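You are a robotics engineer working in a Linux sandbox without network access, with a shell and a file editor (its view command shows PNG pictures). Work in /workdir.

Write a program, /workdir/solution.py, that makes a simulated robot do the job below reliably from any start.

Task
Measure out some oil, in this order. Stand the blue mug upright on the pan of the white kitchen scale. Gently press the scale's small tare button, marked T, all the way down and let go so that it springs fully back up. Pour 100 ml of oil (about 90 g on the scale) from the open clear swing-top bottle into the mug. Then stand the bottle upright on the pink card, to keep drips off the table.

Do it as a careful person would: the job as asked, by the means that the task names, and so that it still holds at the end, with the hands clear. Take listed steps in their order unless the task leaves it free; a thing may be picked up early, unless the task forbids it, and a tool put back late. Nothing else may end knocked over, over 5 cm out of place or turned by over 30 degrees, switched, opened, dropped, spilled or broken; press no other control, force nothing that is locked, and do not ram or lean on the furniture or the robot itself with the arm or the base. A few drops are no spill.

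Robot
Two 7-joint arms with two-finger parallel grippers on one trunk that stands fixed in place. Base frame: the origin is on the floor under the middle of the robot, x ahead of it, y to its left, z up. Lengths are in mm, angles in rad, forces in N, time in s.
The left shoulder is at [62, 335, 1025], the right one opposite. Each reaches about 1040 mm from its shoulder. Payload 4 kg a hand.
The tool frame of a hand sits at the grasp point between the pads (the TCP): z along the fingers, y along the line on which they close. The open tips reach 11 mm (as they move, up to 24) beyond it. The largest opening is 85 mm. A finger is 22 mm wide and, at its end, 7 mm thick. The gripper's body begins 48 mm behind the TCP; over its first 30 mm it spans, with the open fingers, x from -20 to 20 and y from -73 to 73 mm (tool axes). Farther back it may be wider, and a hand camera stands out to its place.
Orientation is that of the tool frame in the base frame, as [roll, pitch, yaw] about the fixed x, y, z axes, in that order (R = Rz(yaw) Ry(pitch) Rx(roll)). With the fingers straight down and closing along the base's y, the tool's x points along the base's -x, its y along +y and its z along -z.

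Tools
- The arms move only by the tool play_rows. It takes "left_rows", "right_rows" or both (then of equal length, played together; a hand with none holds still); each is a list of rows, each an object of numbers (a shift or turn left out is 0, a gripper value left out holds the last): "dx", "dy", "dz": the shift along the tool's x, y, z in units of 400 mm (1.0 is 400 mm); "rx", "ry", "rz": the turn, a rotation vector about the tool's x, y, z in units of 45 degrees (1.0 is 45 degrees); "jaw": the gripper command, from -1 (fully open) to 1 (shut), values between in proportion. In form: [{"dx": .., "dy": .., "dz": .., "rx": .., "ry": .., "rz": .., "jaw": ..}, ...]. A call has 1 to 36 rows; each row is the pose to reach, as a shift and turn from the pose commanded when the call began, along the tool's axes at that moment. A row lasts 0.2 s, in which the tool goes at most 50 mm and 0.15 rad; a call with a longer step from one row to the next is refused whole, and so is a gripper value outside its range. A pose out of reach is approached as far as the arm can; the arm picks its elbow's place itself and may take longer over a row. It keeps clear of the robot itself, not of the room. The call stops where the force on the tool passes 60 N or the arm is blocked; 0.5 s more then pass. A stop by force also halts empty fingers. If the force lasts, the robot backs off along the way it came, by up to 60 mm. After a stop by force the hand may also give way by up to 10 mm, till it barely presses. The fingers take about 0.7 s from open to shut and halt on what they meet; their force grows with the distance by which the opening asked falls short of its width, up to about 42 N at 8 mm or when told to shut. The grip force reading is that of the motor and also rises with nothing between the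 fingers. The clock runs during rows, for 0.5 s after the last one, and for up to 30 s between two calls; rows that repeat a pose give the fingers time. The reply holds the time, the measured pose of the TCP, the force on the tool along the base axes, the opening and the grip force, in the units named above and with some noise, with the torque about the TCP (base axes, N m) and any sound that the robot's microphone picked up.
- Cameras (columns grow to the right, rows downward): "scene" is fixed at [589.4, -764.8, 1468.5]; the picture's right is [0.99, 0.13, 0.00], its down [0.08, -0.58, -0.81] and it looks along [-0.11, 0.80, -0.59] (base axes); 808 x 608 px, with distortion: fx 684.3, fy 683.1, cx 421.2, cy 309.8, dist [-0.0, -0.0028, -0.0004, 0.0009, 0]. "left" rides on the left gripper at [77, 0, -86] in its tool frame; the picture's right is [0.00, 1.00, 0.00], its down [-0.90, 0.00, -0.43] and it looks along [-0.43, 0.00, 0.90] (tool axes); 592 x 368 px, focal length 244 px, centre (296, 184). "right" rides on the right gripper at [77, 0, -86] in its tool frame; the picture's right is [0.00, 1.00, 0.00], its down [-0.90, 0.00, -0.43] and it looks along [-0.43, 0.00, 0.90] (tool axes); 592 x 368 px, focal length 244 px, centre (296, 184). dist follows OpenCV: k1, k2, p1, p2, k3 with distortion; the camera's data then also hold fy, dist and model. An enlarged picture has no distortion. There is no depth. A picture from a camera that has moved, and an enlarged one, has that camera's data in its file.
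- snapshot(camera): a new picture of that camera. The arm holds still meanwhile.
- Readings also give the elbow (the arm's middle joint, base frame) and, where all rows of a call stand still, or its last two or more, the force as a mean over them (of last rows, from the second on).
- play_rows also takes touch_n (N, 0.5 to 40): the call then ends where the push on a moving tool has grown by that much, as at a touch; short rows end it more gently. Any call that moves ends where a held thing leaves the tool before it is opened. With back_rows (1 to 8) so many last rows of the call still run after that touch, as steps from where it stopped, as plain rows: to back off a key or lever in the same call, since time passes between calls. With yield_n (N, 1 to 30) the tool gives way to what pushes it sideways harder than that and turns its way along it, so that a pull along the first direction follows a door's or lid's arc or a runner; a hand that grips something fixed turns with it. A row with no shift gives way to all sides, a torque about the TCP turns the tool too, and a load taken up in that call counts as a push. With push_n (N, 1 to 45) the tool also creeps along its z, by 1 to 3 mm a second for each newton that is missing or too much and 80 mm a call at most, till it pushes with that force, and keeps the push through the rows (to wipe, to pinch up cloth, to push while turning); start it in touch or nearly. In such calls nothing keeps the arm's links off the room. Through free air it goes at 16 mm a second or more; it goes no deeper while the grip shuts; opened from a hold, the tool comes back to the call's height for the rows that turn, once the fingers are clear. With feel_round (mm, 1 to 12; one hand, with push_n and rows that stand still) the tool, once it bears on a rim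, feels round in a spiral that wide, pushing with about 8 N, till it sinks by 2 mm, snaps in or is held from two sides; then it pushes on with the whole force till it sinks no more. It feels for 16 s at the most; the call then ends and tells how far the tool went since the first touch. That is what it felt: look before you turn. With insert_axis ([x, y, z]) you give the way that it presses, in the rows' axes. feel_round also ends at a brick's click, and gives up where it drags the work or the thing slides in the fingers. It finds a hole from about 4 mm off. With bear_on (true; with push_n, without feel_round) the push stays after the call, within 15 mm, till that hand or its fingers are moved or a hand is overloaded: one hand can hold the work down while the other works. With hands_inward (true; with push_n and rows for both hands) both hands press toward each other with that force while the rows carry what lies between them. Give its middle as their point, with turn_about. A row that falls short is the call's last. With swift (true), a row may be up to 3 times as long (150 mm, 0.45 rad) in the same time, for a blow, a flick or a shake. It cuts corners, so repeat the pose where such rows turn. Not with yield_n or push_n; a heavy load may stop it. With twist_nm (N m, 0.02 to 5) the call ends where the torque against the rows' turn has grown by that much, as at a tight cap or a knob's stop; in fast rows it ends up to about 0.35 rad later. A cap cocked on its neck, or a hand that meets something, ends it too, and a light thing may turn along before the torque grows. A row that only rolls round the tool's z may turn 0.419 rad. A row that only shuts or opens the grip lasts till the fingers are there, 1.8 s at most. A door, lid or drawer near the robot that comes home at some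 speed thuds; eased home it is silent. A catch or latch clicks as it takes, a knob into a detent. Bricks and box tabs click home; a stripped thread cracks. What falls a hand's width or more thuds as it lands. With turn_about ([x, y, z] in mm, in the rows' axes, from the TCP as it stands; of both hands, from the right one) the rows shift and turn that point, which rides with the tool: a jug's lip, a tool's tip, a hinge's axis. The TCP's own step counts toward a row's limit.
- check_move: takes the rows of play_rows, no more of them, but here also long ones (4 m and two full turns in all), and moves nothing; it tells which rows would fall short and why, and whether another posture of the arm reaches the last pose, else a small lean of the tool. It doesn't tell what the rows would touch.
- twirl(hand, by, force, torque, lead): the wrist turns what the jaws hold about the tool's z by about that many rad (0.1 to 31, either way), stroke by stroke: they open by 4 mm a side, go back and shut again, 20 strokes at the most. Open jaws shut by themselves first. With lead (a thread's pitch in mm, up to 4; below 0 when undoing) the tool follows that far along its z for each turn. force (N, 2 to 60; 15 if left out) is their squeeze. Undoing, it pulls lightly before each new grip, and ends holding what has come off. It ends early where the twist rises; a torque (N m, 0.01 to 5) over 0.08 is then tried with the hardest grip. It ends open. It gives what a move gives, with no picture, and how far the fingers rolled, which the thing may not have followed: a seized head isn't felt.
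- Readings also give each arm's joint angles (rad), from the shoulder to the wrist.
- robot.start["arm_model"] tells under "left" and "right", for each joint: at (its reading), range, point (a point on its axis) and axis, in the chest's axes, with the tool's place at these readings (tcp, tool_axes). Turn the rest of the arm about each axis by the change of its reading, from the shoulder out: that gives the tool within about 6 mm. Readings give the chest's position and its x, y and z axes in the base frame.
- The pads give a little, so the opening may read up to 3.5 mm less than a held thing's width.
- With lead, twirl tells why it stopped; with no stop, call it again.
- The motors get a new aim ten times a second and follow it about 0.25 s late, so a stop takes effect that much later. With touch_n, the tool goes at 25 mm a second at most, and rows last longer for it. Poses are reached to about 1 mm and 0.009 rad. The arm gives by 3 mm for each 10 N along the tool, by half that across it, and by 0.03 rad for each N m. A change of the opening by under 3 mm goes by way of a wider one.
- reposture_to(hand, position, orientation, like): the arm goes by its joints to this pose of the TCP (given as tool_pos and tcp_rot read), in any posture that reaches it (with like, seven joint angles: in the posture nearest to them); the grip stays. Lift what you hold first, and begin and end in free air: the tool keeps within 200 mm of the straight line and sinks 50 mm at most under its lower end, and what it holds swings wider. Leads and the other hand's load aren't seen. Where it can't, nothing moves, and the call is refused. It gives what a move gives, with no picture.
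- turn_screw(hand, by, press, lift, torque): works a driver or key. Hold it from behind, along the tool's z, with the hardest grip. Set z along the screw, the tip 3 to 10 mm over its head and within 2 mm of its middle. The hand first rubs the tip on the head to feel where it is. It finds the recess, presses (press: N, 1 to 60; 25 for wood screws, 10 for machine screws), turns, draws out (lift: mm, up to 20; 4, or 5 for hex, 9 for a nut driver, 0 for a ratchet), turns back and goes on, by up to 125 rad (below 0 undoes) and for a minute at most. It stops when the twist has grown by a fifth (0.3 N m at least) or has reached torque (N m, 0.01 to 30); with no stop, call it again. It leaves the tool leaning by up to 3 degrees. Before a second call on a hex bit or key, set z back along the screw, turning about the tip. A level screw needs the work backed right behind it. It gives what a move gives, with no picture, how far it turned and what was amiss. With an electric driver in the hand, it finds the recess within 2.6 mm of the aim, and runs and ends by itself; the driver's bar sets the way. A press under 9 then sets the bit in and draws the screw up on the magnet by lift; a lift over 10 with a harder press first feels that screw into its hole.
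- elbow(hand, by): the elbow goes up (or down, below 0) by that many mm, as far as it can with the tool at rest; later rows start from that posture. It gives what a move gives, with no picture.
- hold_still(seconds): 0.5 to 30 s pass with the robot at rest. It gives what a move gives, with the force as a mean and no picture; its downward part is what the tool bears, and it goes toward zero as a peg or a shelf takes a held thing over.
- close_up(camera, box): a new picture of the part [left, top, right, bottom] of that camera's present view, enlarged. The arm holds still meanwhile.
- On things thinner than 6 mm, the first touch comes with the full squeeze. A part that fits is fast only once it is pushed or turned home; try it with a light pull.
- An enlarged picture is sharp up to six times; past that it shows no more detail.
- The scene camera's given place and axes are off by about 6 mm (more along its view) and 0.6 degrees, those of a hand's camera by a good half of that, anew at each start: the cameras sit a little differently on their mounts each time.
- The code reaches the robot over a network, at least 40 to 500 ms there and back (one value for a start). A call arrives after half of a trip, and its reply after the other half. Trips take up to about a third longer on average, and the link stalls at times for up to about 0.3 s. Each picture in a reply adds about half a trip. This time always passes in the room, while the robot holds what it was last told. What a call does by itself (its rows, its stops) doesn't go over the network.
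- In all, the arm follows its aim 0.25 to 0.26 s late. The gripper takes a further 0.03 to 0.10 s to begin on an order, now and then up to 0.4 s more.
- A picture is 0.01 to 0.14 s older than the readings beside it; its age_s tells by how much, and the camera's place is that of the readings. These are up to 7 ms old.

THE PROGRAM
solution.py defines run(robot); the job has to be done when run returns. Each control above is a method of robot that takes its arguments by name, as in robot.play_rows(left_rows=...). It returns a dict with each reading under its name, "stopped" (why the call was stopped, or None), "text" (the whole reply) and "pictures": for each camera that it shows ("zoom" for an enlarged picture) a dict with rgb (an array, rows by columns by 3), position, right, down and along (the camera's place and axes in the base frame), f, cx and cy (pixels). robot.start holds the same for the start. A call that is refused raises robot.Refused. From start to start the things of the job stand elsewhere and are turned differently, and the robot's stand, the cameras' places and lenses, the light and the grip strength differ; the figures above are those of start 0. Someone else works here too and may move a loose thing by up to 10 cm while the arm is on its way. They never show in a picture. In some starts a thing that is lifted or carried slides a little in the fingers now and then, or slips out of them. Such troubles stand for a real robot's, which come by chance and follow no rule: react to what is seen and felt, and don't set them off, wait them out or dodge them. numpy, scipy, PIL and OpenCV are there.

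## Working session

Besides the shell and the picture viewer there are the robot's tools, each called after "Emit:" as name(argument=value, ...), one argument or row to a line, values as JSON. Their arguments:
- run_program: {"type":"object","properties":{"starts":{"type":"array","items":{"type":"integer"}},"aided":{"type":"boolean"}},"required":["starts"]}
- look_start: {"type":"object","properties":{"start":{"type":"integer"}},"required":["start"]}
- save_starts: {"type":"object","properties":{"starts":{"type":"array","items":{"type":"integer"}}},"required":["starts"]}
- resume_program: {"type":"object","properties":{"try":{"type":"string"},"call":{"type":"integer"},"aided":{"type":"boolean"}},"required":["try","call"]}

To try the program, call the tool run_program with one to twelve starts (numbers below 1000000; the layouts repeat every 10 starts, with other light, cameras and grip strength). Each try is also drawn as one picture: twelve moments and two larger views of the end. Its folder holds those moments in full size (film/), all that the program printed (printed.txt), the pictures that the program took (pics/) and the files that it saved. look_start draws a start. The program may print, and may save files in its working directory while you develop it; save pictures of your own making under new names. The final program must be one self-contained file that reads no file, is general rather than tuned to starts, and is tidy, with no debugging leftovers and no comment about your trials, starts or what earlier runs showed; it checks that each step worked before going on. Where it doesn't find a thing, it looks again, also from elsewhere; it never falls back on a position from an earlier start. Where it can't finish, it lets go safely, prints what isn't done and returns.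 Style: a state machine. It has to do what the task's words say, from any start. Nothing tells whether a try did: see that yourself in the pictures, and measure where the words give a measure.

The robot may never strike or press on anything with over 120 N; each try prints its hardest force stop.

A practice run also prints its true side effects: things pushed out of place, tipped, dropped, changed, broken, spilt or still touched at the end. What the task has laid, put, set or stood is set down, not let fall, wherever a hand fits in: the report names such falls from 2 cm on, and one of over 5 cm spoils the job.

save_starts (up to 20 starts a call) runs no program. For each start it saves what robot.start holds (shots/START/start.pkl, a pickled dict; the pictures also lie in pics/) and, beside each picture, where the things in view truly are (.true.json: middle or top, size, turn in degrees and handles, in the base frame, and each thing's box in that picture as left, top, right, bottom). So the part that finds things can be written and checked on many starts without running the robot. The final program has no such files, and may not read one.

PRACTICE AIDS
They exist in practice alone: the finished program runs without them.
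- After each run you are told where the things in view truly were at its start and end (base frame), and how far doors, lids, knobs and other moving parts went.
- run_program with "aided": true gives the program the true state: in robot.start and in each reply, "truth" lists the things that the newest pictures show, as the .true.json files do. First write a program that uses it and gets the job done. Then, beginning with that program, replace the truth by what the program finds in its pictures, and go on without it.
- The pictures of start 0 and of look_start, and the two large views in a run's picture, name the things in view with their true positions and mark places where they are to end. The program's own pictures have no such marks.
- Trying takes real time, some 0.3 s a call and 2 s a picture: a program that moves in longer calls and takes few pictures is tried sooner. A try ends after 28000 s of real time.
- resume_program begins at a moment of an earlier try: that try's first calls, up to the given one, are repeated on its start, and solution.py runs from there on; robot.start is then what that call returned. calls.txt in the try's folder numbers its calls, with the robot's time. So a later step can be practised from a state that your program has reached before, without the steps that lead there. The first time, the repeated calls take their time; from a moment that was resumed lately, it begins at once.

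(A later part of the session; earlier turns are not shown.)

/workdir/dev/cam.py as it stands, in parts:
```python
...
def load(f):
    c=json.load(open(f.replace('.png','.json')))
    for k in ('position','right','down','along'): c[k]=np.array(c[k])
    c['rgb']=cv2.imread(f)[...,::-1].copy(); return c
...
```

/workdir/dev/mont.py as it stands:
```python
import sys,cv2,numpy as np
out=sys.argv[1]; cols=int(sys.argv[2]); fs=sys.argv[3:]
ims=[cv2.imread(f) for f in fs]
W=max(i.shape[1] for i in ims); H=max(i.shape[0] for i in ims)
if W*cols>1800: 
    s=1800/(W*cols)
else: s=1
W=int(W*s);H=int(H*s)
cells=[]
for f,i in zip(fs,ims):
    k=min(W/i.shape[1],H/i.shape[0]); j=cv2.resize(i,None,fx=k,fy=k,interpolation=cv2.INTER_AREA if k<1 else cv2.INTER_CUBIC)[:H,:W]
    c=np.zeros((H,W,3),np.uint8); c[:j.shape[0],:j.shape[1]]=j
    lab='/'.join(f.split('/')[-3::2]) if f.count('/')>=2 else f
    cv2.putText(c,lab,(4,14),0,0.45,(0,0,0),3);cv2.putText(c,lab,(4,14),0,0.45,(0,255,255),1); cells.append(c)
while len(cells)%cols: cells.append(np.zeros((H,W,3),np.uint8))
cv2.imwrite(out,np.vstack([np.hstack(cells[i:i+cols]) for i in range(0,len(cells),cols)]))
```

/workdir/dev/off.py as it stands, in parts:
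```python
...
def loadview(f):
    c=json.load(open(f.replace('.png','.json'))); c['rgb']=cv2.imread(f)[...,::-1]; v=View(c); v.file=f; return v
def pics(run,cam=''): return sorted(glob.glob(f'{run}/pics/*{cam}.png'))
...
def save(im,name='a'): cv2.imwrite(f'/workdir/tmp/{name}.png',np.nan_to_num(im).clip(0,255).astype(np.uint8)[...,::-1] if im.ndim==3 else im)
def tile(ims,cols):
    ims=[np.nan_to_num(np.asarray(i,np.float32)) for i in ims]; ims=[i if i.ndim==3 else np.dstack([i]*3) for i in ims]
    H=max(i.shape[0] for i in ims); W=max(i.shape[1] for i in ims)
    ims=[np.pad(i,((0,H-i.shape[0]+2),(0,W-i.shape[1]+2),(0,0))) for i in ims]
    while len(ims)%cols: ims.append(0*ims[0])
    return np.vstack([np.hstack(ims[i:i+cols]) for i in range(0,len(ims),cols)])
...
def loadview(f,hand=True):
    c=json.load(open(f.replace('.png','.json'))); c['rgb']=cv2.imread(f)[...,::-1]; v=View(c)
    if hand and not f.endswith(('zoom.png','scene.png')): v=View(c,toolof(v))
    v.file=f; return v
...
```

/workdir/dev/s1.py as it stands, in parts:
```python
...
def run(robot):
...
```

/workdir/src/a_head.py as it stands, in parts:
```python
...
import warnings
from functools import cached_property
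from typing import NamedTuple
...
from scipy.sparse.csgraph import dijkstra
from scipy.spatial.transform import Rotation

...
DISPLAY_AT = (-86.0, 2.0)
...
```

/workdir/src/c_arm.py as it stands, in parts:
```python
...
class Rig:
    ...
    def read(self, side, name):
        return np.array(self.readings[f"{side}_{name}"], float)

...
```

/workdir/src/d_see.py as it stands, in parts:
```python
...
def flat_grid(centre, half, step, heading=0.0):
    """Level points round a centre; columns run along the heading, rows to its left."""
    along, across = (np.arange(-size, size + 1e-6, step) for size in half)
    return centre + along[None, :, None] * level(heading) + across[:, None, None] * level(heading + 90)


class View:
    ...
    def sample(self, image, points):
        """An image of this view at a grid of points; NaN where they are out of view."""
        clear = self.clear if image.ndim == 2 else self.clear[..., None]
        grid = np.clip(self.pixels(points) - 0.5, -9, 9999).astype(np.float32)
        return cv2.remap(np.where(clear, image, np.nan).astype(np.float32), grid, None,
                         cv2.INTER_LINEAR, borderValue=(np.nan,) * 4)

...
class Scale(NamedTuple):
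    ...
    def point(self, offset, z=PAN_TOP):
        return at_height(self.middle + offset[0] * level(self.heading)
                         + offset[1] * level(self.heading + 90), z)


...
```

```bash
cd /workdir && python dev/mont.py tmp/a.png 2 start0/pics/000_scene.png runs/011_start10/pics/151_scene.png runs/011_start10/pics/149_left.png runs/011_start10/pics/148_zoom.png; cat runs/010_start10/printed.txt | cut -c1-330 | head -40; cat runs/009_start10/printed.txt | cut -c1-330 | head -50
```

```text
[76] t=148.7 left p=[606.1 134.  965.9] err=[-2.02  0.86  1.26] rerr=[-0.27  0.63 -0.17] F=[0.0, 5.1, -3.5] M=[-0.02, 0.14, -0.08] w=34.3 g=33.0 q=[0.094, 0.508, -0.328, 1.545, 0.155, 0.768, 0.831] el=[265.2, 317.1, 1396.1]
[76] t=148.7 right p=[562.3 297.2 850.5] err=[ 0.69 -3.96 -9.46] rerr=[-0.04  0.76 -0.08] F=[0.7, -4.2, -8.4] M=[0.17, -0.08, 0.03] w=0.0 g=26.6 q=[1.192, 1.145, 0.19, 1.529, -0.654, -0.853, 0.37] el=[208.4, 22.2, 1198.7]
    swing-top bottle {'centre': [581.0, 236.0, 933.0], 'yaw': 11.0, 'tilt': 73, 'foot_top_z': [843.0, 1023.0]} {}
    mug {'centre': [637.0, 99.0, 865.0], 'yaw': -5.0, 'tilt': 0, 'foot_top_z': [818.0, 913.0], 'handles': [[690.0, 94.0, 873.0]]} {}
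    kitchen scale {'centre': [600.0, 100.0, 809.0], 'yaw': -90.0, 'tilt': 0, 'foot_top_z': [800.0, 818.0]} {}
151.5 s: [1.192, 1.145, 0.19, 1.529, -0.653, -0.852, 0.37]
right_elbow: [208.4, 22.2, 1198.7]
chest position: [0.2, 0.1, 1024.7]
chest axes: [[1.0, 0.0, -0.0002], [0.0, 1.0, -0.0001], [0.0002, 0.0001, 1.0]]
[78] t=153.0 left p=[606.6 133.7 959.6] err=[-1.59  0.8   2.02] rerr=[-0.35  0.73 -0.29] F=[-0.1, 3.5, -4.4] M=[-0.15, 0.13, -0.02] w=34.3 g=32.6 q=[0.127, 0.524, -0.305, 1.529, 0.185, 0.791, 0.805] el=[270.0, 309.9, 1391.2]
[78] t=153.0 right p=[561.6 301.  850. ] err=[ 0.84 -3.34 -9.05] rerr=[-0.17  0.63  0.11] F=[1.4, -3.8, -8.2] M=[0.18, -0.05, 0.09] w=0.0 g=26.3 q=[1.185, 1.154, 0.18, 1.522, -0.637, -0.869, 0.337] el=[209.4, 23.7, 1195.5]
    swing-top bottle {'centre': [582.0, 237.0, 930.0], 'yaw': 12.0, 'tilt': 75, 'foot_top_z': [844.0, 1016.0]} {}
    mug {'centre': [637.0, 99.0, 865.0], 'yaw': -5.0, 'tilt': 0, 'foot_top_z': [818.0, 913.0], 'handles': [[690.0, 94.0, 873.0]]} {}
    kitchen scale {'centre': [600.0, 100.0, 809.0], 'yaw': -90.0, 'tilt': 0, 'foot_top_z': [800.0, 818.0]} {}
155.8 : [1.185, 1.154, 0.18, 1.522, -0.637, -0.871, 0.337]
right_elbow: [214.1, 24.2, 1194.1]
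chest position: [0.2, 0.1, 1024.7]
chest axes: [[1.0, 0.0, -0.0002], [0.0, 1.0, -0.0001], [0.0002, 0.0001, 1.0]]
[80] t=157.2 left p=[606.4 132.7 959.7] err=[-1.86  0.07  1.36] rerr=[-0.08  0.63 -0.11] F=[-1.5, 3.5, -2.5] M=[0.0, 0.25, 0.06] w=34.3 g=32.6 q=[0.169, 0.531, -0.281, 1.504, 0.216, 0.829, 0.771] el=[270.6, 299.4, 1388.0]
[80] t=157.2 right p=[560.5 303.3 856.5] err=[ 0.53 -3.99 -9.58] rerr=[-0.03  0.67 -0.08] F=[1.7, -4.3, -10.0] M=[0.16, -0.06, 0.0] w=0.0 g=26.8 q=[1.18, 1.147, 0.168, 1.524, -0.63, -0.881, 0.309] el=[209.8, 24.0, 1196.5]
    swing-top bottle {'centre': [581.0, 237.0, 934.0], 'yaw': 12.0, 'tilt': 77, 'foot_top_z': [852.0, 1016.0]} {}
    mug {'centre': [637.0, 99.0, 865.0], 'yaw': -5.0, 'tilt': 0, 'foot_top_z': [818.0, 913.0], 'handles': [[690.0, 94.0, 873.0]]} {}
    kitchen scale {'centre': [600.0, 100.0, 809.0], 'yaw': -90.0, 'tilt': 0, 'foot_top_z': [800.0, 818.0]} {}
160.0 : [1.18, 1.147, 0.168, 1.524, -0.628, -0.881, 0.309]
right_elbow: [209.8, 24.0, 1196.5]
chest position: [0.2, 0.1, 1024.7]
chest axes: [[1.0, 0.0, -0.0002], [0.0, 1.0, -0.0001], [0.0002, 0.0001, 1.0]]
[81] t=161.2 left p=[606.4 133.2 960.7] err=[-1.9   0.71  1.98] rerr=[-0.43  0.72 -0.01] F=[-2.4, 3.2, -1.7] M=[0.03, 0.27, 0.05] w=34.3 g=32.9 q=[0.18, 0.534, -0.276, 1.491, 0.225, 0.85, 0.766] el=[269.0, 299.4, 1389.0]
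[81] t=161.2 right p=[559.7 304.8 859.8] err=[ 0.1  -3.88 -9.84] rerr=[-0.35  0.53  0.06] F=[0.6, -4.1, -9.5] M=[0.23, -0.03, 0.08] w=0.0 g=26.6 q=[1.18, 1.143, 0.164, 1.524, -0.627, -0.885, 0.3] el=[207.8, 21.9, 1200.1]
    swing-top bottle {'centre': [581.0, 238.0, 937.0], 'yaw': 12.0, 'tilt': 78, 'foot_top_z': [856.0, 1017.0]} {}
    mug {'centre': [637.0, 99.0, 865.0], 'yaw': -5.0, 'tilt': 0, 'foot_top_z': [818.0, 913.0], 'handles': [[690.0, 94.0, 873.0]]} {}
    kitchen scale {'centre': [600.0, 100.0, 809.0], 'yaw': -90.0, 'tilt': 0, 'foot_top_z': [800.0, 818.0]} {}
163.9  [1.178, 1.141, 0.162, 1.524, -0.627, -0.883, 0.298]
right_elbow: [212.3, 21.2, 1197.0]
chest position: [0.2, 0.1, 1024.7]
chest axes: [[1.0, 0.0, -0.0002], [0.0, 1.0, -0.0001], [0.0002, 0.0001, 1.0]]
[82] t=165.1 left p=[606.6 132.8 961.2] err=[-1.74  0.47  2.1 ] rerr=[-0.34  0.51 -0.08] F=[-1.0, 3.6, -3.0] M=[-0.05, 0.15, -0.04] w=34.3 g=32.9 q=[0.195, 0.538, -0.267, 1.48, 0.239, 0.866, 0.754] el=[268.5, 295.9, 1386.7]
[82] t=165.1 right p=[560.  306.3 863.3] err=[ 0.76 -3.7  -9.92] rerr=[-0.34  0.6  -0.01] F=[0.1, -4.4, -9.7] M=[0.26, -0.13, 0.01] w=0.0 g=26.9 q=[1.176, 1.138, 0.159, 1.522, -0.627, -0.888, 0.29] el=[211.0, 18.1, 1197.6]
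    swing-top bottle {'centre': [581.0, 238.0, 939.0], 'yaw': 12.0, 'tilt': 79, 'foot_top_z': [861.0, 1018.0]} {}
    mug {'centre': [637.0, 99.0, 865.0], 'yaw': -5.0, 'tilt': 0, 'foot_top_z': [818.0, 913.0], 'handles': [[690.0, 94.0, 873.0]]} {}
[] t=116.5 left p=[ 560.2  316.6 1084.6] err=[ 1.18  0.23 -0.4 ] rerr=[-0.01 -0.01 -0.02] F=[-0.22, 0.04, -12.46] M=[-0.04, 0.04, -0.02] w=34.3 g=32.9 q=[-1.34, 1.161, -1.274, 1.885, -0.806, 0.726, 2.18] el=[137.3, 704.3, 1196.7]
repost None [ 1.63  0.87  0.52  1.53 -1.87 -0.78  2.55]
[repost] t=124.0 right p=[476.8 222.7 987.6] err=[ 0.16 -0.07 -0.18] rerr=[ 0.06 -0.21 -0.18] F=[0.4, -0.7, 0.7] M=[-0.01, 0.01, -0.02] w=85.4 g=0.0 q=[1.592, 0.859, 0.454, 1.524, -1.831, -0.822, 2.536] el=[58.9, -9.1, 1296.9]
[] t=128.4 right p=[578.8 233.7 889.8] err=[-0.68 -0.78 -0.72] rerr=[-0.06 -0.17 -0.3 ] F=[0.28, 0.38, 0.02] M=[0.04, 0.0, -0.01] w=0.0 g=26.9 q=[1.417, 1.11, 0.489, 1.354, -1.733, -0.667, 2.403] el=[123.4, 42.0, 1210.3]
STOP stopped in row 13 (right hand): the force on the tool changed by as much as was asked; the commanded pose now lies on the row's line, as far along as the tool got
[touch] t=132.0 right p=[573.9 254.2 890. ] err=[0. 0. 0.] rerr=[0. 0. 0.] F=[-0.2, 0.0, -0.4] M=[-0.04, 0.0, 0.02] w=0.0 g=26.7 q=[1.407, 1.129, 0.447, 1.276, -1.785, -0.712, 2.484] el=[129.3, 46.1, 1203.3]
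[] t=132.0 left p=[ 560.2  316.5 1084.8] err=[ 1.18  0.13 -0.2 ] rerr=[-0.1  -0.04 -0.02] F=[0.2, -0.7, -12.3] M=[-0.01, 0.01, -0.01] w=34.3 g=32.3 q=[-1.34, 1.162, -1.274, 1.887, -0.806, 0.724, 2.18] el=[138.3, 703.9, 1199.8]
[573.01 258.63 890.52]
[15] t=134.8 left p=[ 572.7  270.8 1089.9] err=[ 1.04  1.59 -0.03] rerr=[ 0.18 -0.01 -0.08] F=[-0.55, 3.78, -11.91] M=[0.12, 0.04, -0.06] w=34.3 g=32.5 q=[-1.243, 0.887, -1.253, 1.876, -0.78, 0.646, 2.03] el=[156.6, 637.2, 1296.0]
[15] t=134.8 right p=[573.5 260.7 886.7] err=[ 1.41 -1.34 -0.01] rerr=[ 0.04  0.21 -0.1 ] F=[0.54, -3.31, -0.77] M=[0.15, 0.0, 0.06] w=0.0 g=26.4 q=[1.417, 1.1, 0.497, 1.358, -1.662, -0.569, 2.107] el=[125.4, 42.0, 1212.1]
    swing-top bottle {'centre': [566.0, 298.0, 984.0], 'yaw': 8.0, 'tilt': 16, 'foot_top_z': [844.0, 1123.0]} {}
[30] t=137.8 left p=[ 583.3  225.7 1079.3] err=[-0.35  1.23 -0.3 ] rerr=[ 0.01  0.01 -0.13] F=[-1.08, 4.99, -10.52] M=[0.0, -0.01, -0.06] w=34.3 g=33.6 q=[-1.058, 0.635, -1.136, 1.833, -0.698, 0.613, 1.827] el=[172.7, 546.0, 1364.2]
[30] t=137.8 right p=[571.8 265.4 879.9] err=[ 1.4  -2.94 -1.58] rerr=[ 0.36  0.28 -0.12] F=[1.24, -5.17, -2.08] M=[0.2, 0.02, 0.04] w=0.0 g=26.9 q=[1.442, 1.101, 0.572, 1.445, -1.388, -0.456, 1.552] el=[114.3, 41.4, 1212.6]
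    swing-top bottle {'centre': [570.0, 278.0, 983.0], 'yaw': 8.0, 'tilt': 30, 'foot_top_z': [844.0, 1123.0]} {}
[45] t=140.8 left p=[ 593.4  188.  1055.9] err=[-0.77  2.79  1.05] rerr=[-0.12  0.1  -0.02] F=[-0.57, 6.78, -8.28] M=[-0.04, -0.05, -0.17] w=34.3 g=33.0 q=[-0.728, 0.463, -0.887, 1.754, -0.503, 0.614, 1.538] el=[189.8, 455.5, 1403.6]
[45] t=140.8 right p=[571.  272.8 872. ] err=[ 2.94 -4.3  -3.33] rerr=[ 0.05  0.34 -0.  ] F=[0.69, -6.79, -4.15] M=[0.3, -0.02, 0.04] w=0.0 g=26.8 q=[1.367, 1.087, 0.464, 1.499, -1.033, -0.534, 1.044] el=[143.6, 37.1, 1219.3]
    swing-top bottle {'centre': [576.0, 261.0, 975.0], 'yaw': 9.0, 'tilt': 43, 'foot_top_z': [844.0, 1106.0]} {}
[60] t=143.8 left p=[ 600.7  155.4 1018.3] err=[-1.8   1.3   0.71] rerr=[ 0.08  0.5  -0.26] F=[-1.24, 5.85, -5.43] M=[-0.12, 0.09, -0.05] w=34.3 g=33.0 q=[-0.286, 0.424, -0.576, 1.656, -0.169, 0.656, 1.159] el=[220.0, 383.6, 1407.6]
[60] t=143.8 right p=[566.9 282.9 862.4] err=[ 1.69 -4.82 -6.52] rerr=[-0.01  0.61  0.16] F=[1.77, -5.85, -7.34] M=[0.34, -0.03, 0.04] w=0.0 g=26.0 q=[1.269, 1.093, 0.316, 1.536, -0.791, -0.684, 0.67] el=[178.8, 24.2, 1218.4]
    swing-top bottle {'centre': [579.0, 246.0, 959.0], 'yaw': 10.0, 'tilt': 58, 'foot_top_z': [844.0, 1074.0]} {}
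[70] t=146.2 left p=[604.7 139.7 987.9] err=[-1.86  0.74  0.71] rerr=[-0.14  0.53 -0.03] F=[-1.86, 5.41, -4.25] M=[-0.12, 0.2, 0.02] w=34.3 g=33.0 q=[-0.028, 0.464, -0.403, 1.585, 0.047, 0.723, 0.93] el=[244.8, 338.8, 1401.7]
[70] t=146.2 right p=[564.2 290.5 856.1] err=[ 1.07 -4.98 -8.76] rerr=[-0.06  0.46  0.06] F=[2.0, -5.46, -8.45] M=[0.38, -0.02, 0.02] w=0.0 g=26.6 q=[1.22, 1.121, 0.239, 1.541, -0.689, -0.794, 0.468] el=[195.5, 24.3, 1205.8]
    swing-top bottle {'centre': [581.0, 238.0, 945.0], 'yaw': 11.0, 'tilt': 67, 'foot_top_z': [844.0, 1045.0]} {}
```

View /workdir/tmp/a.png

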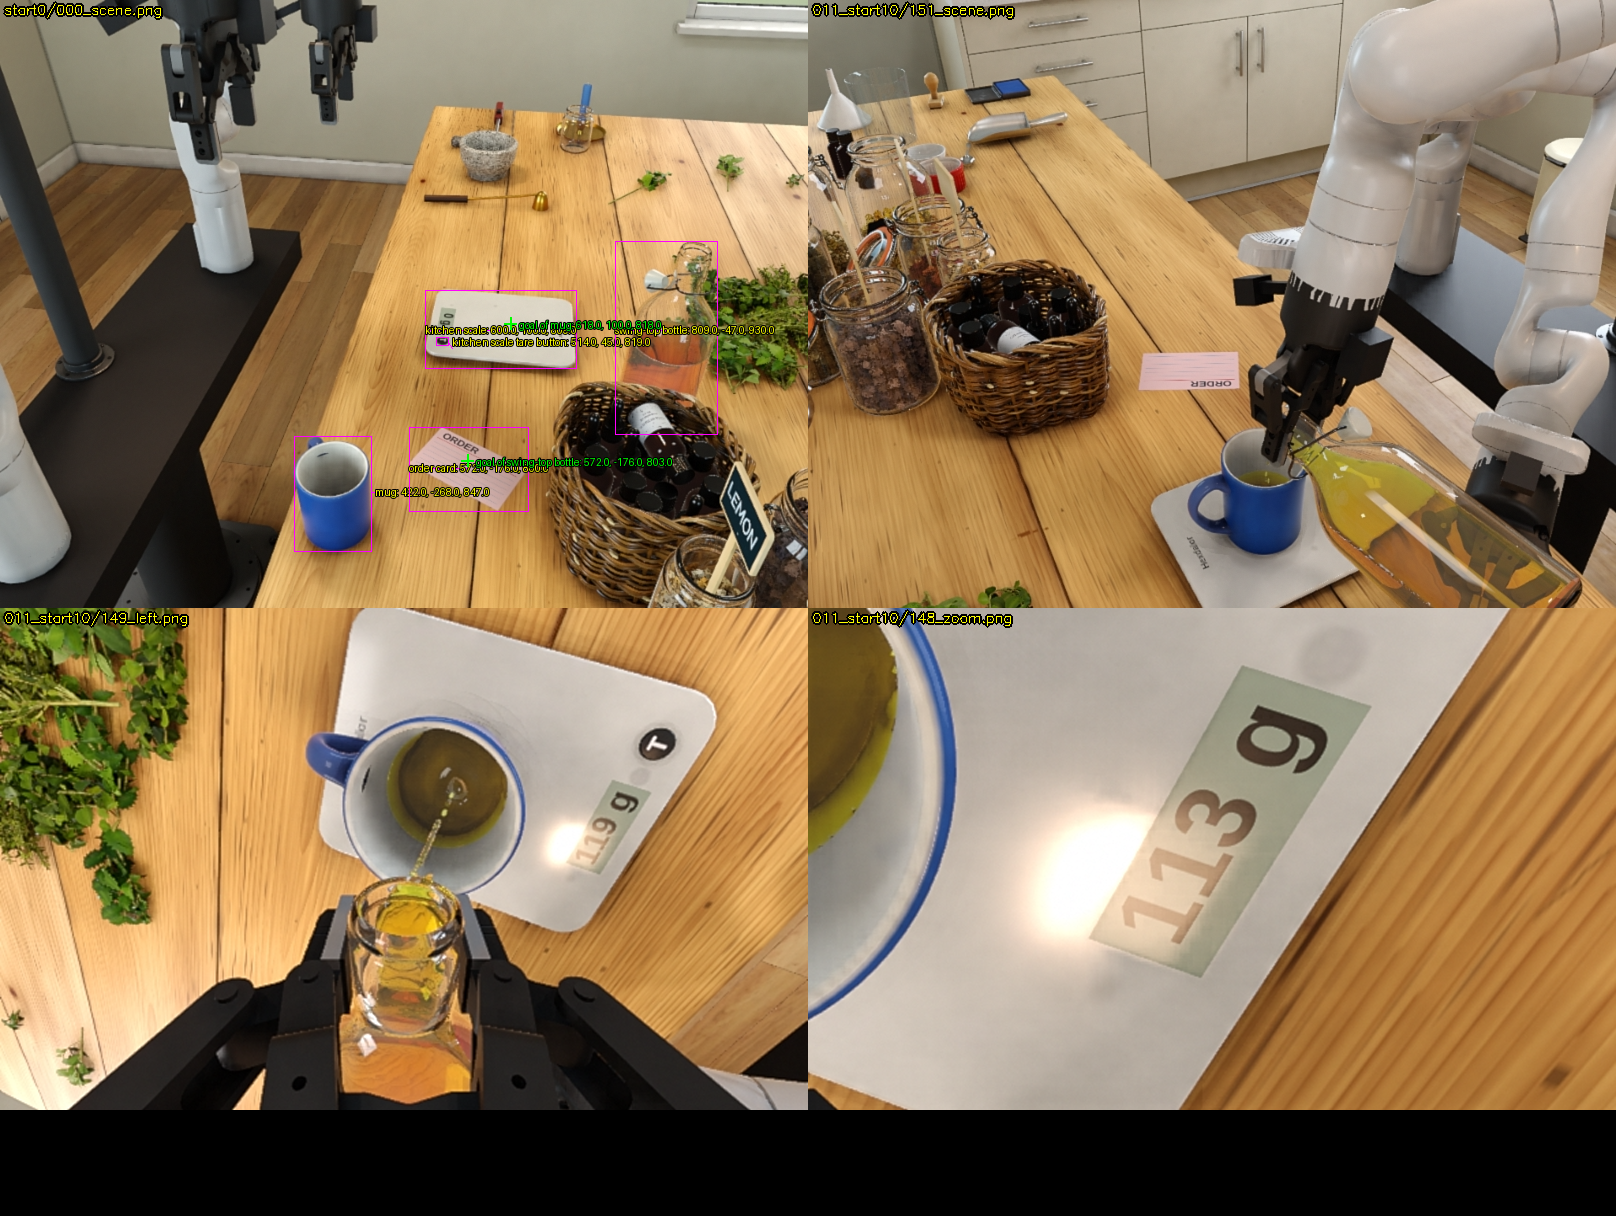

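```bash
cd /workdir && cat > dev/t7.py <<'E'
exec(open('/workdir/dev/off.py').read())
D=np.load('tmp/disp.npy'); vals=[0,10,16,19,22,25,38,47,53,59,66,84,96,105,113,123,119,119]
out=[];inks=[]
for im,v in zip(D,vals):
    g=cv2.GaussianBlur(np.nan_to_num(im[...,1]).astype(np.float32),(0,0),1)
    bg=cv2.morphologyEx(g,cv2.MORPH_CLOSE,np.ones((21,21))); lo=cv2.blur(cv2.erode(g,np.ones((41,21))),(11,11))
    ink=np.clip((bg-g)/np.maximum(bg-lo,25),0,1); ink[:30]=0;ink[121:]=0;ink[:,:64]=0;ink[:,298:]=0
    inks.append(ink); out.append(ink*255)
    lab,n=ndimage.label(ink>0.5); bx=sorted([(s[1].start,s[1].stop,s[0].start,s[0].stop) for s in ndimage.find_objects(lab) if s[0].stop-s[0].start>30])
    print(v,bx)
np.save('tmp/inks.npy',np.array(inks)); save(tile(out,5))
E
python dev/t7.py
```

```text
0 [(122, 162, 35, 96), (194, 237, 49, 113)]
10 [(99, 140, 36, 95), (146, 187, 35, 96), (218, 262, 49, 113)]
16 [(100, 140, 36, 95), (146, 187, 35, 96), (218, 262, 49, 113)]
19 [(100, 140, 36, 95), (147, 187, 36, 96), (218, 262, 49, 113)]
22 [(97, 139, 36, 95), (145, 187, 36, 95), (218, 262, 49, 113)]
25 [(97, 138, 37, 97), (146, 188, 37, 97), (219, 262, 50, 114)]
38 [(97, 139, 36, 97), (146, 188, 36, 97), (219, 262, 50, 114)]
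47 [(95, 142, 36, 96), (146, 188, 35, 96), (220, 263, 49, 114)]
53 [(98, 140, 37, 97), (146, 188, 37, 97), (219, 262, 50, 114)]
59 [(98, 139, 37, 97), (146, 188, 37, 97), (219, 262, 50, 114)]
66 [(99, 138, 35, 73), (147, 188, 36, 96), (219, 262, 49, 113)]
84 [(99, 138, 35, 74), (144, 190, 36, 95), (218, 262, 49, 113)]
96 [(97, 139, 36, 97), (146, 187, 36, 97), (218, 262, 50, 114)]
105 [(83, 107, 39, 85), (126, 163, 39, 95), (171, 210, 39, 95), (238, 278, 51, 111)]
113 [(83, 107, 39, 85), (128, 165, 39, 94), (170, 209, 39, 95), (238, 278, 51, 111)]
123 [(82, 119, 38, 93), (126, 164, 38, 93), (169, 209, 37, 94), (237, 277, 50, 109)]
119 [(83, 120, 39, 94), (128, 165, 39, 94), (170, 209, 38, 95), (238, 278, 51, 110)]
119 [(83, 120, 39, 94), (128, 165, 39, 94), (170, 209, 39, 95), (238, 278, 51, 111)]
```

View /workdir/tmp/a.png

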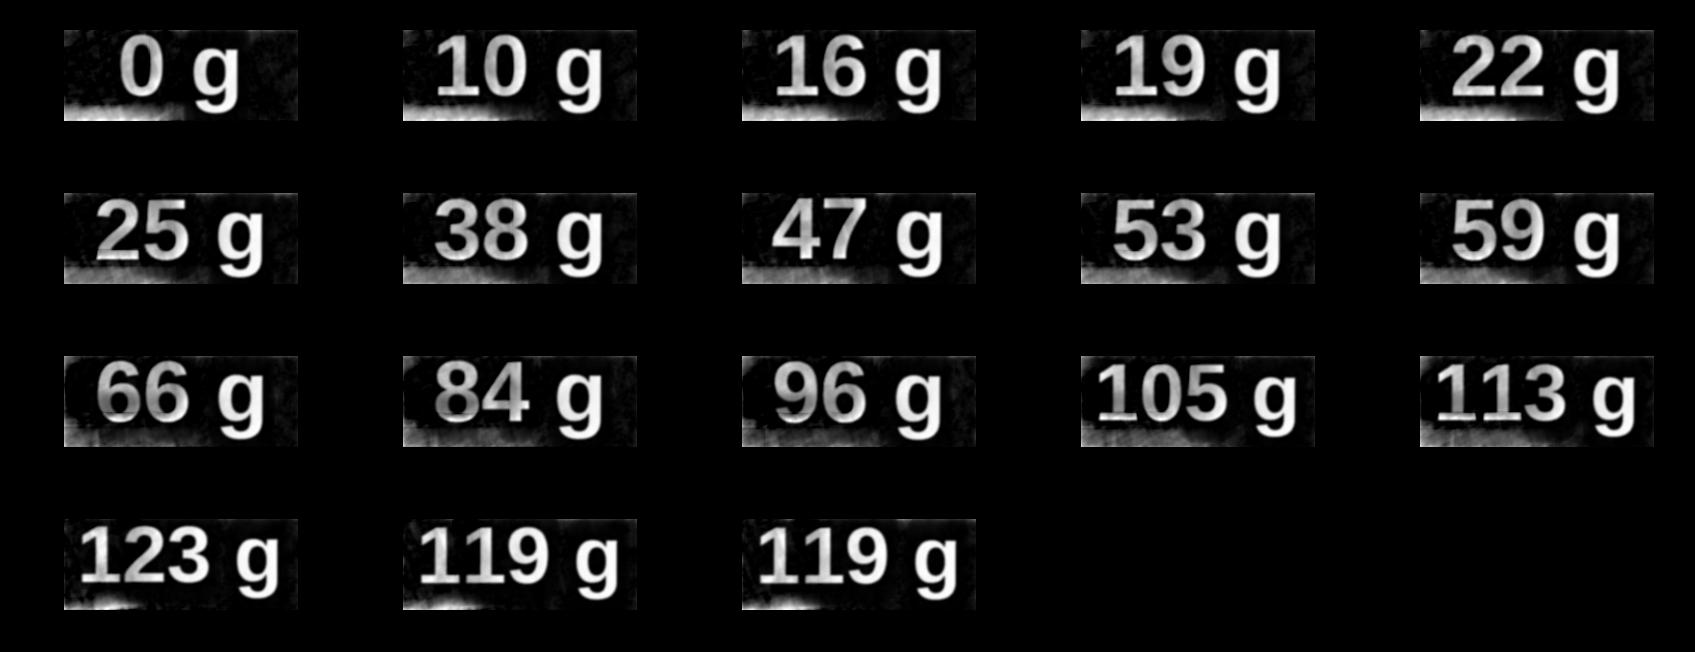

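```bash
cd /workdir && cat > dev/t8.py <<'E'
exec(open('/workdir/dev/off.py').read())
I=np.load('tmp/inks.npy')
src={'0':(1,143,35.5),'1':(1,95,35.5),'2':(4,143,35.5),'3':(8,143.5,37),'4':(11,143,35.5),'5':(5,143.5,37),'6':(2,143,35.5),'7':(7,143.5,36),'8':(6,143.5,36.5),'9':(3,143.5,36),'g':(1,216,51)}
G={}
for k,(i,x,y) in src.items():
    c=cv2.getRectSubPix(I[i].astype(np.float32),(48,60),(x+23.5,y+29.5)); c=np.clip((c/np.percentile(c,85)-0.3)/0.5,0,1)
    c=cv2.resize(c,(12,15),interpolation=cv2.INTER_AREA); G[k]=[''.join('.+#'[int(round(v*2))] for v in r) for r in c]
for ks in ('012345','6789g'):
    for r in range(15): print(' '.join(G[k][r] for k in ks))
    print()
E
python dev/t8.py
```

```text
...+####+... ....+##+.... ...+####+... ...+####+... ......++#+.. .+########+.
..+######+.. ..+#####.... ..########.. .+########.. .....+####.. .+########+.
.+##+.+###.. .+######.... .###+.+###+. .###...###+. .....#####.. .###........
.+##...+##+. .##+.###.... .###...+###. +##+...+###. ....+#+###.. .###........
.+#+....##+. .+...###.... .......+###. ........##+. ...+##.###.. .###........
.+#+....###. .....###.... .......+##+. .......+##+. ...##..+##.. .###+##++...
.##+....###. .....###.... ......+###.. ....+####+.. ..+#+..+#+.. .#########..
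.##+....###. .....##+.... .....+###+.. ....+###+... .+##...###.. .###+++###+.
.##+....###. .....##+.... ....+###+... .....++###+. .##+...###.. ........###.
.##+....###. .....##+.... ...+###..... ........###. +##....###+. ........###.
.##+....##+. .....##+.... ..+##+...... ..+.....###. ############ ........###.
.+##...+##+. .....###.... .+##+....... +##+....###. +########### +##+....###.
.+##+.+###.. ....+###+++. .###+++++++. .###+.+####. .......###.. .###+.+###+.
..#######+.. .##########. +##########. .+########.. .......###.. .+########..
...+####+... .##########. +##########. ..++####+... .......###.. ..++####+...

...+####+... +##########. ...+####+... ..+#####+... ..#####++##+
..+#######.. +##########. .+########.. .+#######+.. .+###++####+
..###..###+. .+......###. .###...+##+. .+##..+###.. .###....###+
.+##....++.. .......+##+. .###....###. .##+...+##+. +###....+##+
.+#+........ .......##+.. .###....###. .+#+....##+. +##+....+##+
.##+.+++.... ......+##... .+##+..+##+. .##+....###. +##+....+##+
.##+#####+.. .....+##+... ..+######+.. .###...+###. +##+....+##+
+####++###+. .....###.... ..+######+.. .+##+++####. .###....###+
.###...+###. ....+##+.... .+##+..+##+. ..+####+###. .###+..+###+
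.##+....###. ....###..... .##+....###. ...+++..###. .+#########+
.##+....###. ...+###..... +##+....###. ........##+. ..+###+.+##+
.###....###. ...+##+..... +##+....###. .+++...+##+. ........+##+
.+##+..###+. ...###+..... .###...+###. .###+.+###.. .+++....###.
..+#######.. ...###...... .+########+. .+#######... .+###++###+.
...+####+... ...###...... ..+#####+... ..++###+.... ..+######+..
```

```bash
cd /workdir && cut -c1-260 runs/008_start10/printed.txt | sed -e 's/ q=.*//' | head -48; cut -c1-260 runs/007_start10/printed.txt | sed -e 's/ q=.*//' | tail -22
```

```text
repost None [ 0.13  0.4   0.14  1.25 -0.13  1.84 -0.22]
[repost] t=12.7 right p=[ 432.2 -284.2 1100. ] err=[-0.15 -0.27  0.  ] rerr=[ 0.06 -0.13  0.17] F=[0.5, 1.1, 0.6] M=[0.01, 0.0, -0.02] w=85.4 g=0.1
    mug {'centre': [422.0, -268.0, 847.0], 'yaw': 123.0, 'tilt': 0, 'foot_top_z': [800.0, 895.0], 'handles': [[393.0, -223.0, 855.0]]} {}
[] t=14.9 right p=[ 455.2 -291.6  940.1] err=[-0.57 -2.69 -0.68] rerr=[ 0.06 -0.13  0.17] F=[-0.21, 0.18, -0.92] M=[0.01, -0.01, -0.02] w=85.4 g=0.1
    mug {'centre': [422.0, -268.0, 847.0], 'yaw': 123.0, 'tilt': 0, 'foot_top_z': [800.0, 895.0], 'handles': [[393.0, -223.0, 855.0]]} {}
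[] t=19.9 right p=[ 432.2 -283.6  874.4] err=[-0.15  0.33 -0.6 ] rerr=[ 0.06 -0.13  0.17] F=[0.01, 0.14, 0.12] M=[-0.02, 0.0, -0.04] w=85.4 g=0.1
[grip] t=21.6 right p=[ 432.2 -283.7  874.7] err=[-0.15  0.23 -0.3 ] rerr=[ 0.06 -0.13  0.17] F=[0.43, 0.62, 0.2] M=[-0.03, 0.07, 0.0] w=78.8 g=32.8
[lift] t=23.6 right p=[ 432.1 -284.3  910. ] err=[-0.25 -0.37  0.  ] rerr=[ 0.06 -0.13  0.17] F=[-0.13, -0.01, -2.63] M=[-0.06, -0.04, -0.01] w=78.8 g=32.7
[over] t=28.7 right p=[618.5  98.4 909.8] err=[ 0.5 -1.6 -0.2] rerr=[0.34 0.14 0.04] F=[0.36, 0.43, -2.66] M=[-0.01, 0.03, 0.01] w=78.8 g=32.5
    mug {'centre': [637.0, 98.0, 883.0], 'yaw': -5.0, 'tilt': 0, 'foot_top_z': [835.0, 931.0], 'handles': [[690.0, 93.0, 890.0]]} {}
STOP stopped in row 11 (right hand): the force on the tool changed by as much as was asked; the commanded pose now lies on the row's line, as far along as the tool got
[down] t=31.7 right p=[618.4  99.7 893.2] err=[0. 0. 0.] rerr=[0. 0. 0.] F=[0.9, 0.5, -1.6] M=[-0.01, 0.02, -0.01] w=78.8 g=32.9
[open] t=32.7 right p=[618.5  99.7 893.5] err=[0.1 0.  0.3] rerr=[0. 0. 0.] F=[0.09, -0.09, -0.8] M=[0.02, 0.03, -0.01] w=85.3 g=0.2
    mug {'centre': [636.0, 99.0, 865.0], 'yaw': -5.0, 'tilt': 0, 'foot_top_z': [818.0, 913.0], 'handles': [[690.0, 95.0, 873.0]]} {}
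[] t=37.9 right p=[ 447.4 -297.5 1150.5] err=[-2.6  2.5  0.5] rerr=[-0.24 -0.05 -0.02] F=[0.1, -0.7, 0.5] M=[-0.02, 0.01, -0.03] w=85.3 g=0.1
repost None [ 0.6   0.56  0.07  1.09 -0.04  1.5  -0.01]
[repost] t=47.5 left p=[ 513.9   45.1 1050.1] err=[-0.1  0.1  0.1] rerr=[-0.06 -0.17 -0.08] F=[-0.3, 0.3, -0.4] M=[0.02, 0.0, 0.02] w=85.1 g=0.0
STOP stopped in row 14 (left hand): the force on the tool changed by as much as was asked; the commanded pose now lies on the row's line, as far along as the tool got
[touch] t=55.3 left p=[514.1  45.2 842.8] err=[0. 0. 0.] rerr=[0. 0. 0.] F=[-0.2, -0.6, 1.6] M=[0.03, -0.01, -0.03] w=0.1 g=22.9
    kitchen scale tare button {'centre': [514.0, 45.0, 818.0], 'now': 1.4, 'handles': [[514.0, 45.0, 819.0]]} {}
repost None [ 0.31  0.37 -0.25  2.23 -0.32 -1.07  0.25]
[repost] t=70.1 right p=[ 628.9  -96.9 1149.6] err=[-0.1  0.1 -0.4] rerr=[0.03 0.1  0.1 ] F=[-0.7, 0.1, -0.4] M=[0.0, 0.01, 0.01] w=85.3 g=0.0
    swing-top bottle {'centre': [809.0, -47.0, 930.0], 'yaw': 7.0, 'tilt': 0, 'foot_top_z': [800.0, 1060.0]} {}
    swing-top bottle {'centre': [809.0, -47.0, 930.0], 'yaw': 7.0, 'tilt': 0, 'foot_top_z': [800.0, 1060.0]} {}
[] t=74.3 right p=[ 809.1  -46.  1041.7] err=[ 0.1  1.  -0.3] rerr=[0.08 0.07 0.1 ] F=[0.54, 0.49, -0.25] M=[0.0, -0.05, -0.01] w=85.3 g=0.0
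[grip] t=76.2 right p=[ 809.   -46.4 1042.1] err=[0.  0.6 0.1] rerr=[-0.01  0.01  0.05] F=[-0.02, -1.48, 0.3] M=[-0.07, -0.04, -0.02] w=34.0 g=32.7
[lift] t=79.3 right p=[ 809.1  -46.2 1080.8] err=[ 0.1  0.8 -1.2] rerr=[ 0.06  0.39 -0.13] F=[-0.01, 0.33, -12.45] M=[0.01, -0.04, -0.01] w=34.0 g=32.9
[down] t=86.8 right p=[ 779.9   80.  1042.2] err=[-0.1  0.   6.2] rerr=[0.08 0.38 0.05] F=[-0.8, 0.7, -9.2] M=[0.02, 0.12, -0.01] w=34.0 g=32.4
[] t=88.4 right p=[ 779.7   79.6 1042.2] err=[-0.3 -0.4  6.2] rerr=[0.14 0.24 0.05] F=[0.56, 0.57, -8.74] M=[0.03, 0.04, -0.04] w=34.0 g=32.9
[open] t=90.7 right p=[ 779.8   79.6 1035.1] err=[-0.2 -0.4 -0.9] rerr=[-0.16 -0.15 -0.19] F=[0.03, 0.14, -0.64] M=[0.03, -0.02, -0.02] w=85.1 g=0.0
    swing-top bottle {'centre': [781.0, 80.0, 930.0], 'yaw': 7.0, 'tilt': 0, 'foot_top_z': [800.0, 1060.0]} {}
[] t=94.9 right p=[ 558.  -102.  1050.5] err=[108.  148.   -9.5] rerr=[-0.01  0.01 -7.39] F=[-1.1, 0.3, -0.5] M=[0.01, 0.02, 0.01] w=85.1 g=0.1
repost None [-0.9   1.22 -1.29  1.57 -0.84  0.54  2.11]
[repost] t=100.8 left p=[ 706.3  209.3 1099.6] err=[ 0.3 -0.6 -0.4] rerr=[-0.09 -0.05 -0.02] F=[0.4, -0.3, -0.2] M=[0.02, 0.02, 0.02] w=85.4 g=0.0
[] t=103.0 left p=[ 730.9  167.3 1039.4] err=[-0.1  0.7 -0.6] rerr=[-0.08 -0.06  0.03] F=[0.21, -0.26, -0.19] M=[-0.02, 0.03, -0.03] w=85.4 g=0.0
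[] t=105.2 left p=[ 780.4   81.1 1040.7] err=[-0.6  1.1  0.7] rerr=[-0.08 -0.06  0.03] F=[0.08, -0.4, -0.14] M=[0.01, -0.01, 0.02] w=85.4 g=0.3
[grip] t=106.6 left p=[ 780.3   81.2 1040.5] err=[-0.7  1.2  0.5] rerr=[-0.09 -0.04  0.03] F=[-0.01, 0.04, 0.1] M=[0.09, -0.05, 0.21] w=34.5 g=32.2
[lift] t=109.8 left p=[ 781.5   79.  1084.6] err=[ 0.5 -1.  -0.4] rerr=[0.07 0.07 0.03] F=[0.13, -0.17, -12.58] M=[0.02, 0.0, 0.0] w=34.5 g=33.3
    swing-top bottle {'centre': [782.0, 78.0, 974.0], 'yaw': 8.0, 'tilt': 0, 'foot_top_z': [844.0, 1104.0]} {}
    mug {'centre': [636.0, 99.0, 865.0], 'yaw': -5.0, 'tilt': 0, 'foot_top_z': [818.0, 913.0], 'handles': [[690.0, 95.0, 873.0]]} {}
    bottle stopper {'centre': [755.0, 105.0, 1040.0], 'now': 115.0, 'handles': [[753.0, 107.0, 1038.0]]} {}
[] t=52.8 left p=[512.9  44.6 853.4] err=[-1.1 -0.4 -0.1] rerr=[-0.17 -0.1  -0.14] F=[0.16, 0.0, -0.2] M=[-0.03, -0.01, -0.02] w=0.1 g=26.4
    kitchen scale tare button {'centre': [514.0, 45.0, 819.0], 'now': -0.0, 'handles': [[514.0, 45.0, 821.0]]} {}
STOP stopped in row 11 (left hand): the force on the tool changed by as much as was asked; the commanded pose now lies on the row's line, as far along as the tool got
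[touch] t=56.0 left p=[513.9  44.8 844.1] err=[0. 0. 0.] rerr=[0. 0. 0.] F=[-0.4, 0.4, 0.6] M=[0.0, -0.01, -0.01] w=0.1 g=23.2
    kitchen scale tare button {'centre': [514.0, 45.0, 819.0], 'now': 0.2, 'handles': [[514.0, 45.0, 820.0]]} {}
[push 1] t=57.2 left p=[513.9  44.8 843.6] err=[0.  0.  0.2] rerr=[0. 0. 0.] F=[-0.03, 0.06, 1.05] M=[0.02, -0.01, 0.02] w=0.1 g=23.4
    kitchen scale tare button {'centre': [514.0, 45.0, 818.0], 'now': 0.7, 'handles': [[514.0, 45.0, 820.0]]} {}
[push 2] t=58.5 left p=[513.7  44.8 843.1] err=[-0.2  0.   0.4] rerr=[0. 0. 0.] F=[-0.02, 0.03, 1.64] M=[0.04, 0.02, 0.01] w=0.1 g=22.6
    kitchen scale tare button {'centre': [514.0, 45.0, 818.0], 'now': 1.2, 'handles': [[514.0, 45.0, 819.0]]} {}
[push 3] t=59.7 left p=[513.7  44.8 842.6] err=[-0.2  0.   0.6] rerr=[0. 0. 0.] F=[-0.05, 0.17, 1.95] M=[0.0, 0.01, 0.0] w=0.1 g=23.5
    kitchen scale tare button {'centre': [514.0, 45.0, 817.0], 'now': 1.7, 'handles': [[514.0, 45.0, 819.0]]} {}
[push 4] t=60.9 left p=[513.8  44.7 842.5] err=[-0.1 -0.1  1.2] rerr=[0. 0. 0.] F=[0.1, 0.15, 2.26] M=[0.04, -0.01, 0.02] w=0.1 g=22.6
    kitchen scale tare button {'centre': [514.0, 45.0, 817.0], 'now': 2.0, 'handles': [[514.0, 45.0, 819.0]]} {}
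[push 5] t=62.1 left p=[513.9  44.7 842.4] err=[ 0.  -0.1  1.8] rerr=[0.03 0.05 0.  ] F=[-2.03, 1.29, 4.78] M=[0.04, 0.03, -0.01] w=0.1 g=23.5
    kitchen scale tare button {'centre': [514.0, 45.0, 817.0], 'now': 2.0, 'handles': [[514.0, 45.0, 818.0]]} {}
[push 6] t=63.4 left p=[513.9  44.6 842.4] err=[ 0.  -0.2  2.5] rerr=[0.03 0.05 0.  ] F=[-2.67, 1.77, 6.27] M=[0.03, 0.07, -0.05] w=0.1 g=23.4
    kitchen scale tare button {'centre': [514.0, 45.0, 817.0], 'now': 2.0, 'handles': [[514.0, 45.0, 818.0]]} {}
[push 7] t=64.6 left p=[513.8  44.7 842.3] err=[-0.1 -0.1  3.1] rerr=[0. 0. 0.] F=[-1.64, 0.92, 7.91] M=[0.04, 0.06, -0.01] w=0.1 g=23.0
    kitchen scale tare button {'centre': [514.0, 45.0, 817.0], 'now': 2.0, 'handles': [[514.0, 45.0, 818.0]]} {}
[push 8] t=65.8 left p=[513.8  44.7 842.3] err=[-0.1 -0.1  3.8] rerr=[0. 0. 0.] F=[-1.51, 1.65, 7.75] M=[0.04, 0.02, -0.01] w=0.1 g=23.3
    kitchen scale tare button {'centre': [514.0, 45.0, 817.0], 'now': 2.0, 'handles': [[514.0, 45.0, 818.0]]} {}
    kitchen scale tare button {'centre': [514.0, 45.0, 819.0], 'now': -0.0, 'handles': [[514.0, 45.0, 821.0]]} {}
```

```bash
cd /workdir && python - <<'E'
import subprocess
art=subprocess.run(['python','dev/t8.py'],capture_output=True,text=True).stdout.strip().split('\n\n')
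open('src/e_disp.py','w').write('''# ---------------------------------------------------------------- reading the scale

# The display's type, a character to the millimetre.
TYPE = {"012345": """
'''+art[0]+'''
""", "6789g": """
'''+art[1]+'''
"""}
GLYPHS = {
    name: cv2.resize(np.float32([[".+#".index(mark) for mark in line.split()[place]]
                                 for line in ["." * 12 + " " for _ in ()] + art.split("\\n")[1:-1]]), None, fx=2, fy=2)
    for names, art in TYPE.items() for place, name in enumerate(names)}
''')
E
python - <<'E'
s=open('/workdir/src/e_disp.py').read()
s=s[:s.index('GLYPHS = {')]+'''

def glyph(name):
    """The ink of one character at 0.5 mm, with a blank edge above and below."""
    names = next(names for names in TYPE if name in names)
    lines = [line.split()[names.index(name)] for line in TYPE[names].strip().splitlines()]
    ink = np.pad(np.float32([[".+#".index(mark) for mark in line] for line in lines]), ((1, 1), (0, 0)))
    return cv2.GaussianBlur(cv2.resize(ink, None, fx=2, fy=2), (0, 0), 0.6)


def read_digits(view, scale, count):
    """The number shown, if it has this many digits, else None. The text is centred."""
    step, play = (0.46 if count == 3 else 0.5), 18
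    grid = flat_grid(scale.point(DISPLAY_AT), (90 * step, 44 * step), step, scale.heading - 90)[::-1]
    light = view.sample(view.rgb[..., 1], grid)
    if np.isnan(light[25:65, 35:145]).any():
        return None
    light = cv2.GaussianBlur(np.where(np.isnan(light), np.nanmedian(light), light), (0, 0), 0.8)
    ink = cv2.morphologyEx(light, cv2.MORPH_BLACKHAT, np.ones((13, 13)))

    def fit(name, column, row):
        match = cv2.dilate(cv2.matchTemplate(ink, glyph(name), cv2.TM_CCOEFF_NORMED), np.ones((3, 3)))
        return match[row - play:row + play + 1, column - play:column + play + 1]

    first = 72 - 12 * count
    digits = np.array([[fit(name, first + 24 * place, 23) for name in "0123456789"] for place in range(count)])
    fits = np.array([*digits.max(1), fit("g", first + 24 * count + 13, 31)])
    row, column = np.unravel_index(fits.sum(0).argmax(), fits.shape[1:])
    ranked = np.sort(digits[:, :, row, column], 1)
    if fits[:, row, column].min() < 0.7 or (ranked[:, -1] - ranked[:, -2]).min() < 0.02:
        return None
    if count == 1 and np.mean(light[row + 7:row + 37, column + 18:column + 42] > 248) > 0.3:
        return None                 # glare may hide a digit before this one
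    return int("".join(map(str, digits[:, :, row, column].argmax(1))))


def read_display(view, scale):
    """The grams on the display, or None where they can't be read."""
    readings = (read_digits(view, scale, count) for count in (3, 2, 1))
    return next((grams for grams in readings if grams is not None), None)


'''
open('/workdir/src/e_disp.py','w').write(s)
E
cat > dev/t9.py <<'E'
exec(open('/workdir/dev/off.py').read())
F=pics('runs/011_start10','zoom'); vals=[0,10,16,19,22,25,38,47,53,59,66,84,96,105,113,123,119,119]
rng=np.random.default_rng(0)
for err,hd,noise,blur in ((0,0,0,0.1),(5,2,0,0.1),(-5,-2,8,3),(4,3,15,5)):
    t=time.time(); o=[]
    for f in F:
        v=loadview(f); v.rgb=np.clip(cv2.GaussianBlur(v.rgb,(0,0),blur)+rng.normal(0,noise,v.rgb.shape[:2])[...,None],0,255).astype(np.float32)
        o.append(read_display(v,Scale(np.array([600+err,100-err,818.]),hd)))
    print(o==vals,o,(time.time()-t)/18)
print([read_display(loadview(f),Scale(np.array([600,100,818.]),0)) for f in pics('runs/011_start10','left')+pics('runs/007_start10','left')])
E
python dev/t9.py
```

```text
True [0, 10, 16, 19, 22, 25, 38, 47, 53, 59, 66, 84, 96, 105, 113, 123, 119, 119] 0.09971319304572211
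True [0, 10, 16, 19, 22, 25, 38, 47, 53, 59, 66, 84, 96, 105, 113, 123, 119, 119] 0.08184905846913655
False [None, None, None, None, None, None, None, None, None, None, None, None, None, None, None, None, None, None] 0.1109054618411594
False [0, 10, None, 19, 22, None, None, 47, 53, None, None, 4, None, None, None, 123, 119, 119] 0.08967889679802789
[0, 0, 24, 64, 119, None, 0, 0, None, 0]
```

```bash
cd /workdir && python - <<'E'
s=open('/workdir/src/e_disp.py').read()
a=s.index('def glyph'); b=s.index('def read_display')
s=s[:a]+'''@cache
def glyph(name):
    """The ink of one character at 0.5 mm, with a blank edge above and below."""
    names = next(names for names in TYPE if name in names)
    lines = [line.split()[names.index(name)] for line in TYPE[names].strip().splitlines()]
    ink = np.pad(np.float32([[".+#".index(mark) for mark in line] for line in lines]), ((1, 1), (0, 0)))
    return cv2.GaussianBlur(cv2.resize(ink, None, fx=2, fy=2), (0, 0), 0.8)


def read_digits(view, scale, count):
    """The number shown, if it has this many digits, else None. The text is centred."""
    step, play = (0.46 if count == 3 else 0.5), 18
    grid = flat_grid(scale.point(DISPLAY_AT), (90 * step, 44 * step), step, scale.heading - 90)[::-1]
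    light = cv2.GaussianBlur(np.nan_to_num(view.sample(view.rgb[..., 1], grid), nan=255), (0, 0), 0.8)
    ink = cv2.morphologyEx(light, cv2.MORPH_BLACKHAT, np.ones((13, 13)))

    def fit(name, column, row):
        part = ink[row - play:row + play + 34, column - play:column + play + 24]
        return cv2.dilate(cv2.matchTemplate(part, glyph(name), cv2.TM_CCOEFF_NORMED), np.ones((3, 3)))

    def digit_fits(place):
        return np.array([fit(name, 72 - 12 * count + 24 * place, 23) for name in "0123456789"])

    digits = np.array([digit_fits(place) for place in range(count)])
    fits = np.array([*digits.max(1), fit("g", 85 + 12 * count, 31)])
    row, column = np.unravel_index(fits.sum(0).argmax(), fits.shape[1:])
    ranked = np.sort(digits[:, :, row, column], 1)
    if fits[:, row, column].min() < 0.7 or (ranked[:, -1] - ranked[:, -2]).min() < 0.02:
        return None
    if count == 1:                  # a faint digit, or glare that hides one, may come before it
        glare = np.mean(light[row + 7:row + 37, column + 18:column + 42] > 245)
        if glare > 0.3 or digit_fits(-1)[:, row, column].max() > 0.55:
            return None
    return int("".join(map(str, digits[:, :, row, column].argmax(1))))


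'''+s[b:]
open('/workdir/src/e_disp.py','w').write(s)
h=open('/workdir/src/a_head.py').read()
h=h.replace('from functools import cached_property','from functools import cache, cached_property').replace('from scipy.spatial.transform','from scipy.spatial import cKDTree\nfrom scipy.spatial.transform')
open('/workdir/src/a_head.py','w').write(h)
E
python dev/t9.py; python --version
```

```text
True [0, 10, 16, 19, 22, 25, 38, 47, 53, 59, 66, 84, 96, 105, 113, 123, 119, 119] 0.05096541510687934
True [0, 10, 16, 19, 22, 25, 38, 47, 53, 59, 66, 84, 96, 105, 113, 123, 119, 119] 0.05211937427520752
False [None, None, None, None, None, None, None, None, None, None, None, None, None, None, None, None, None, None] 0.06268314520517985
False [0, 10, None, 19, 22, None, None, 47, 53, None, None, None, None, None, 3, 123, 119, 119] 0.0585625966389974
[0, 0, 24, 64, 119, 119, 0, 0, None, 0]
Python 3.13.15
```

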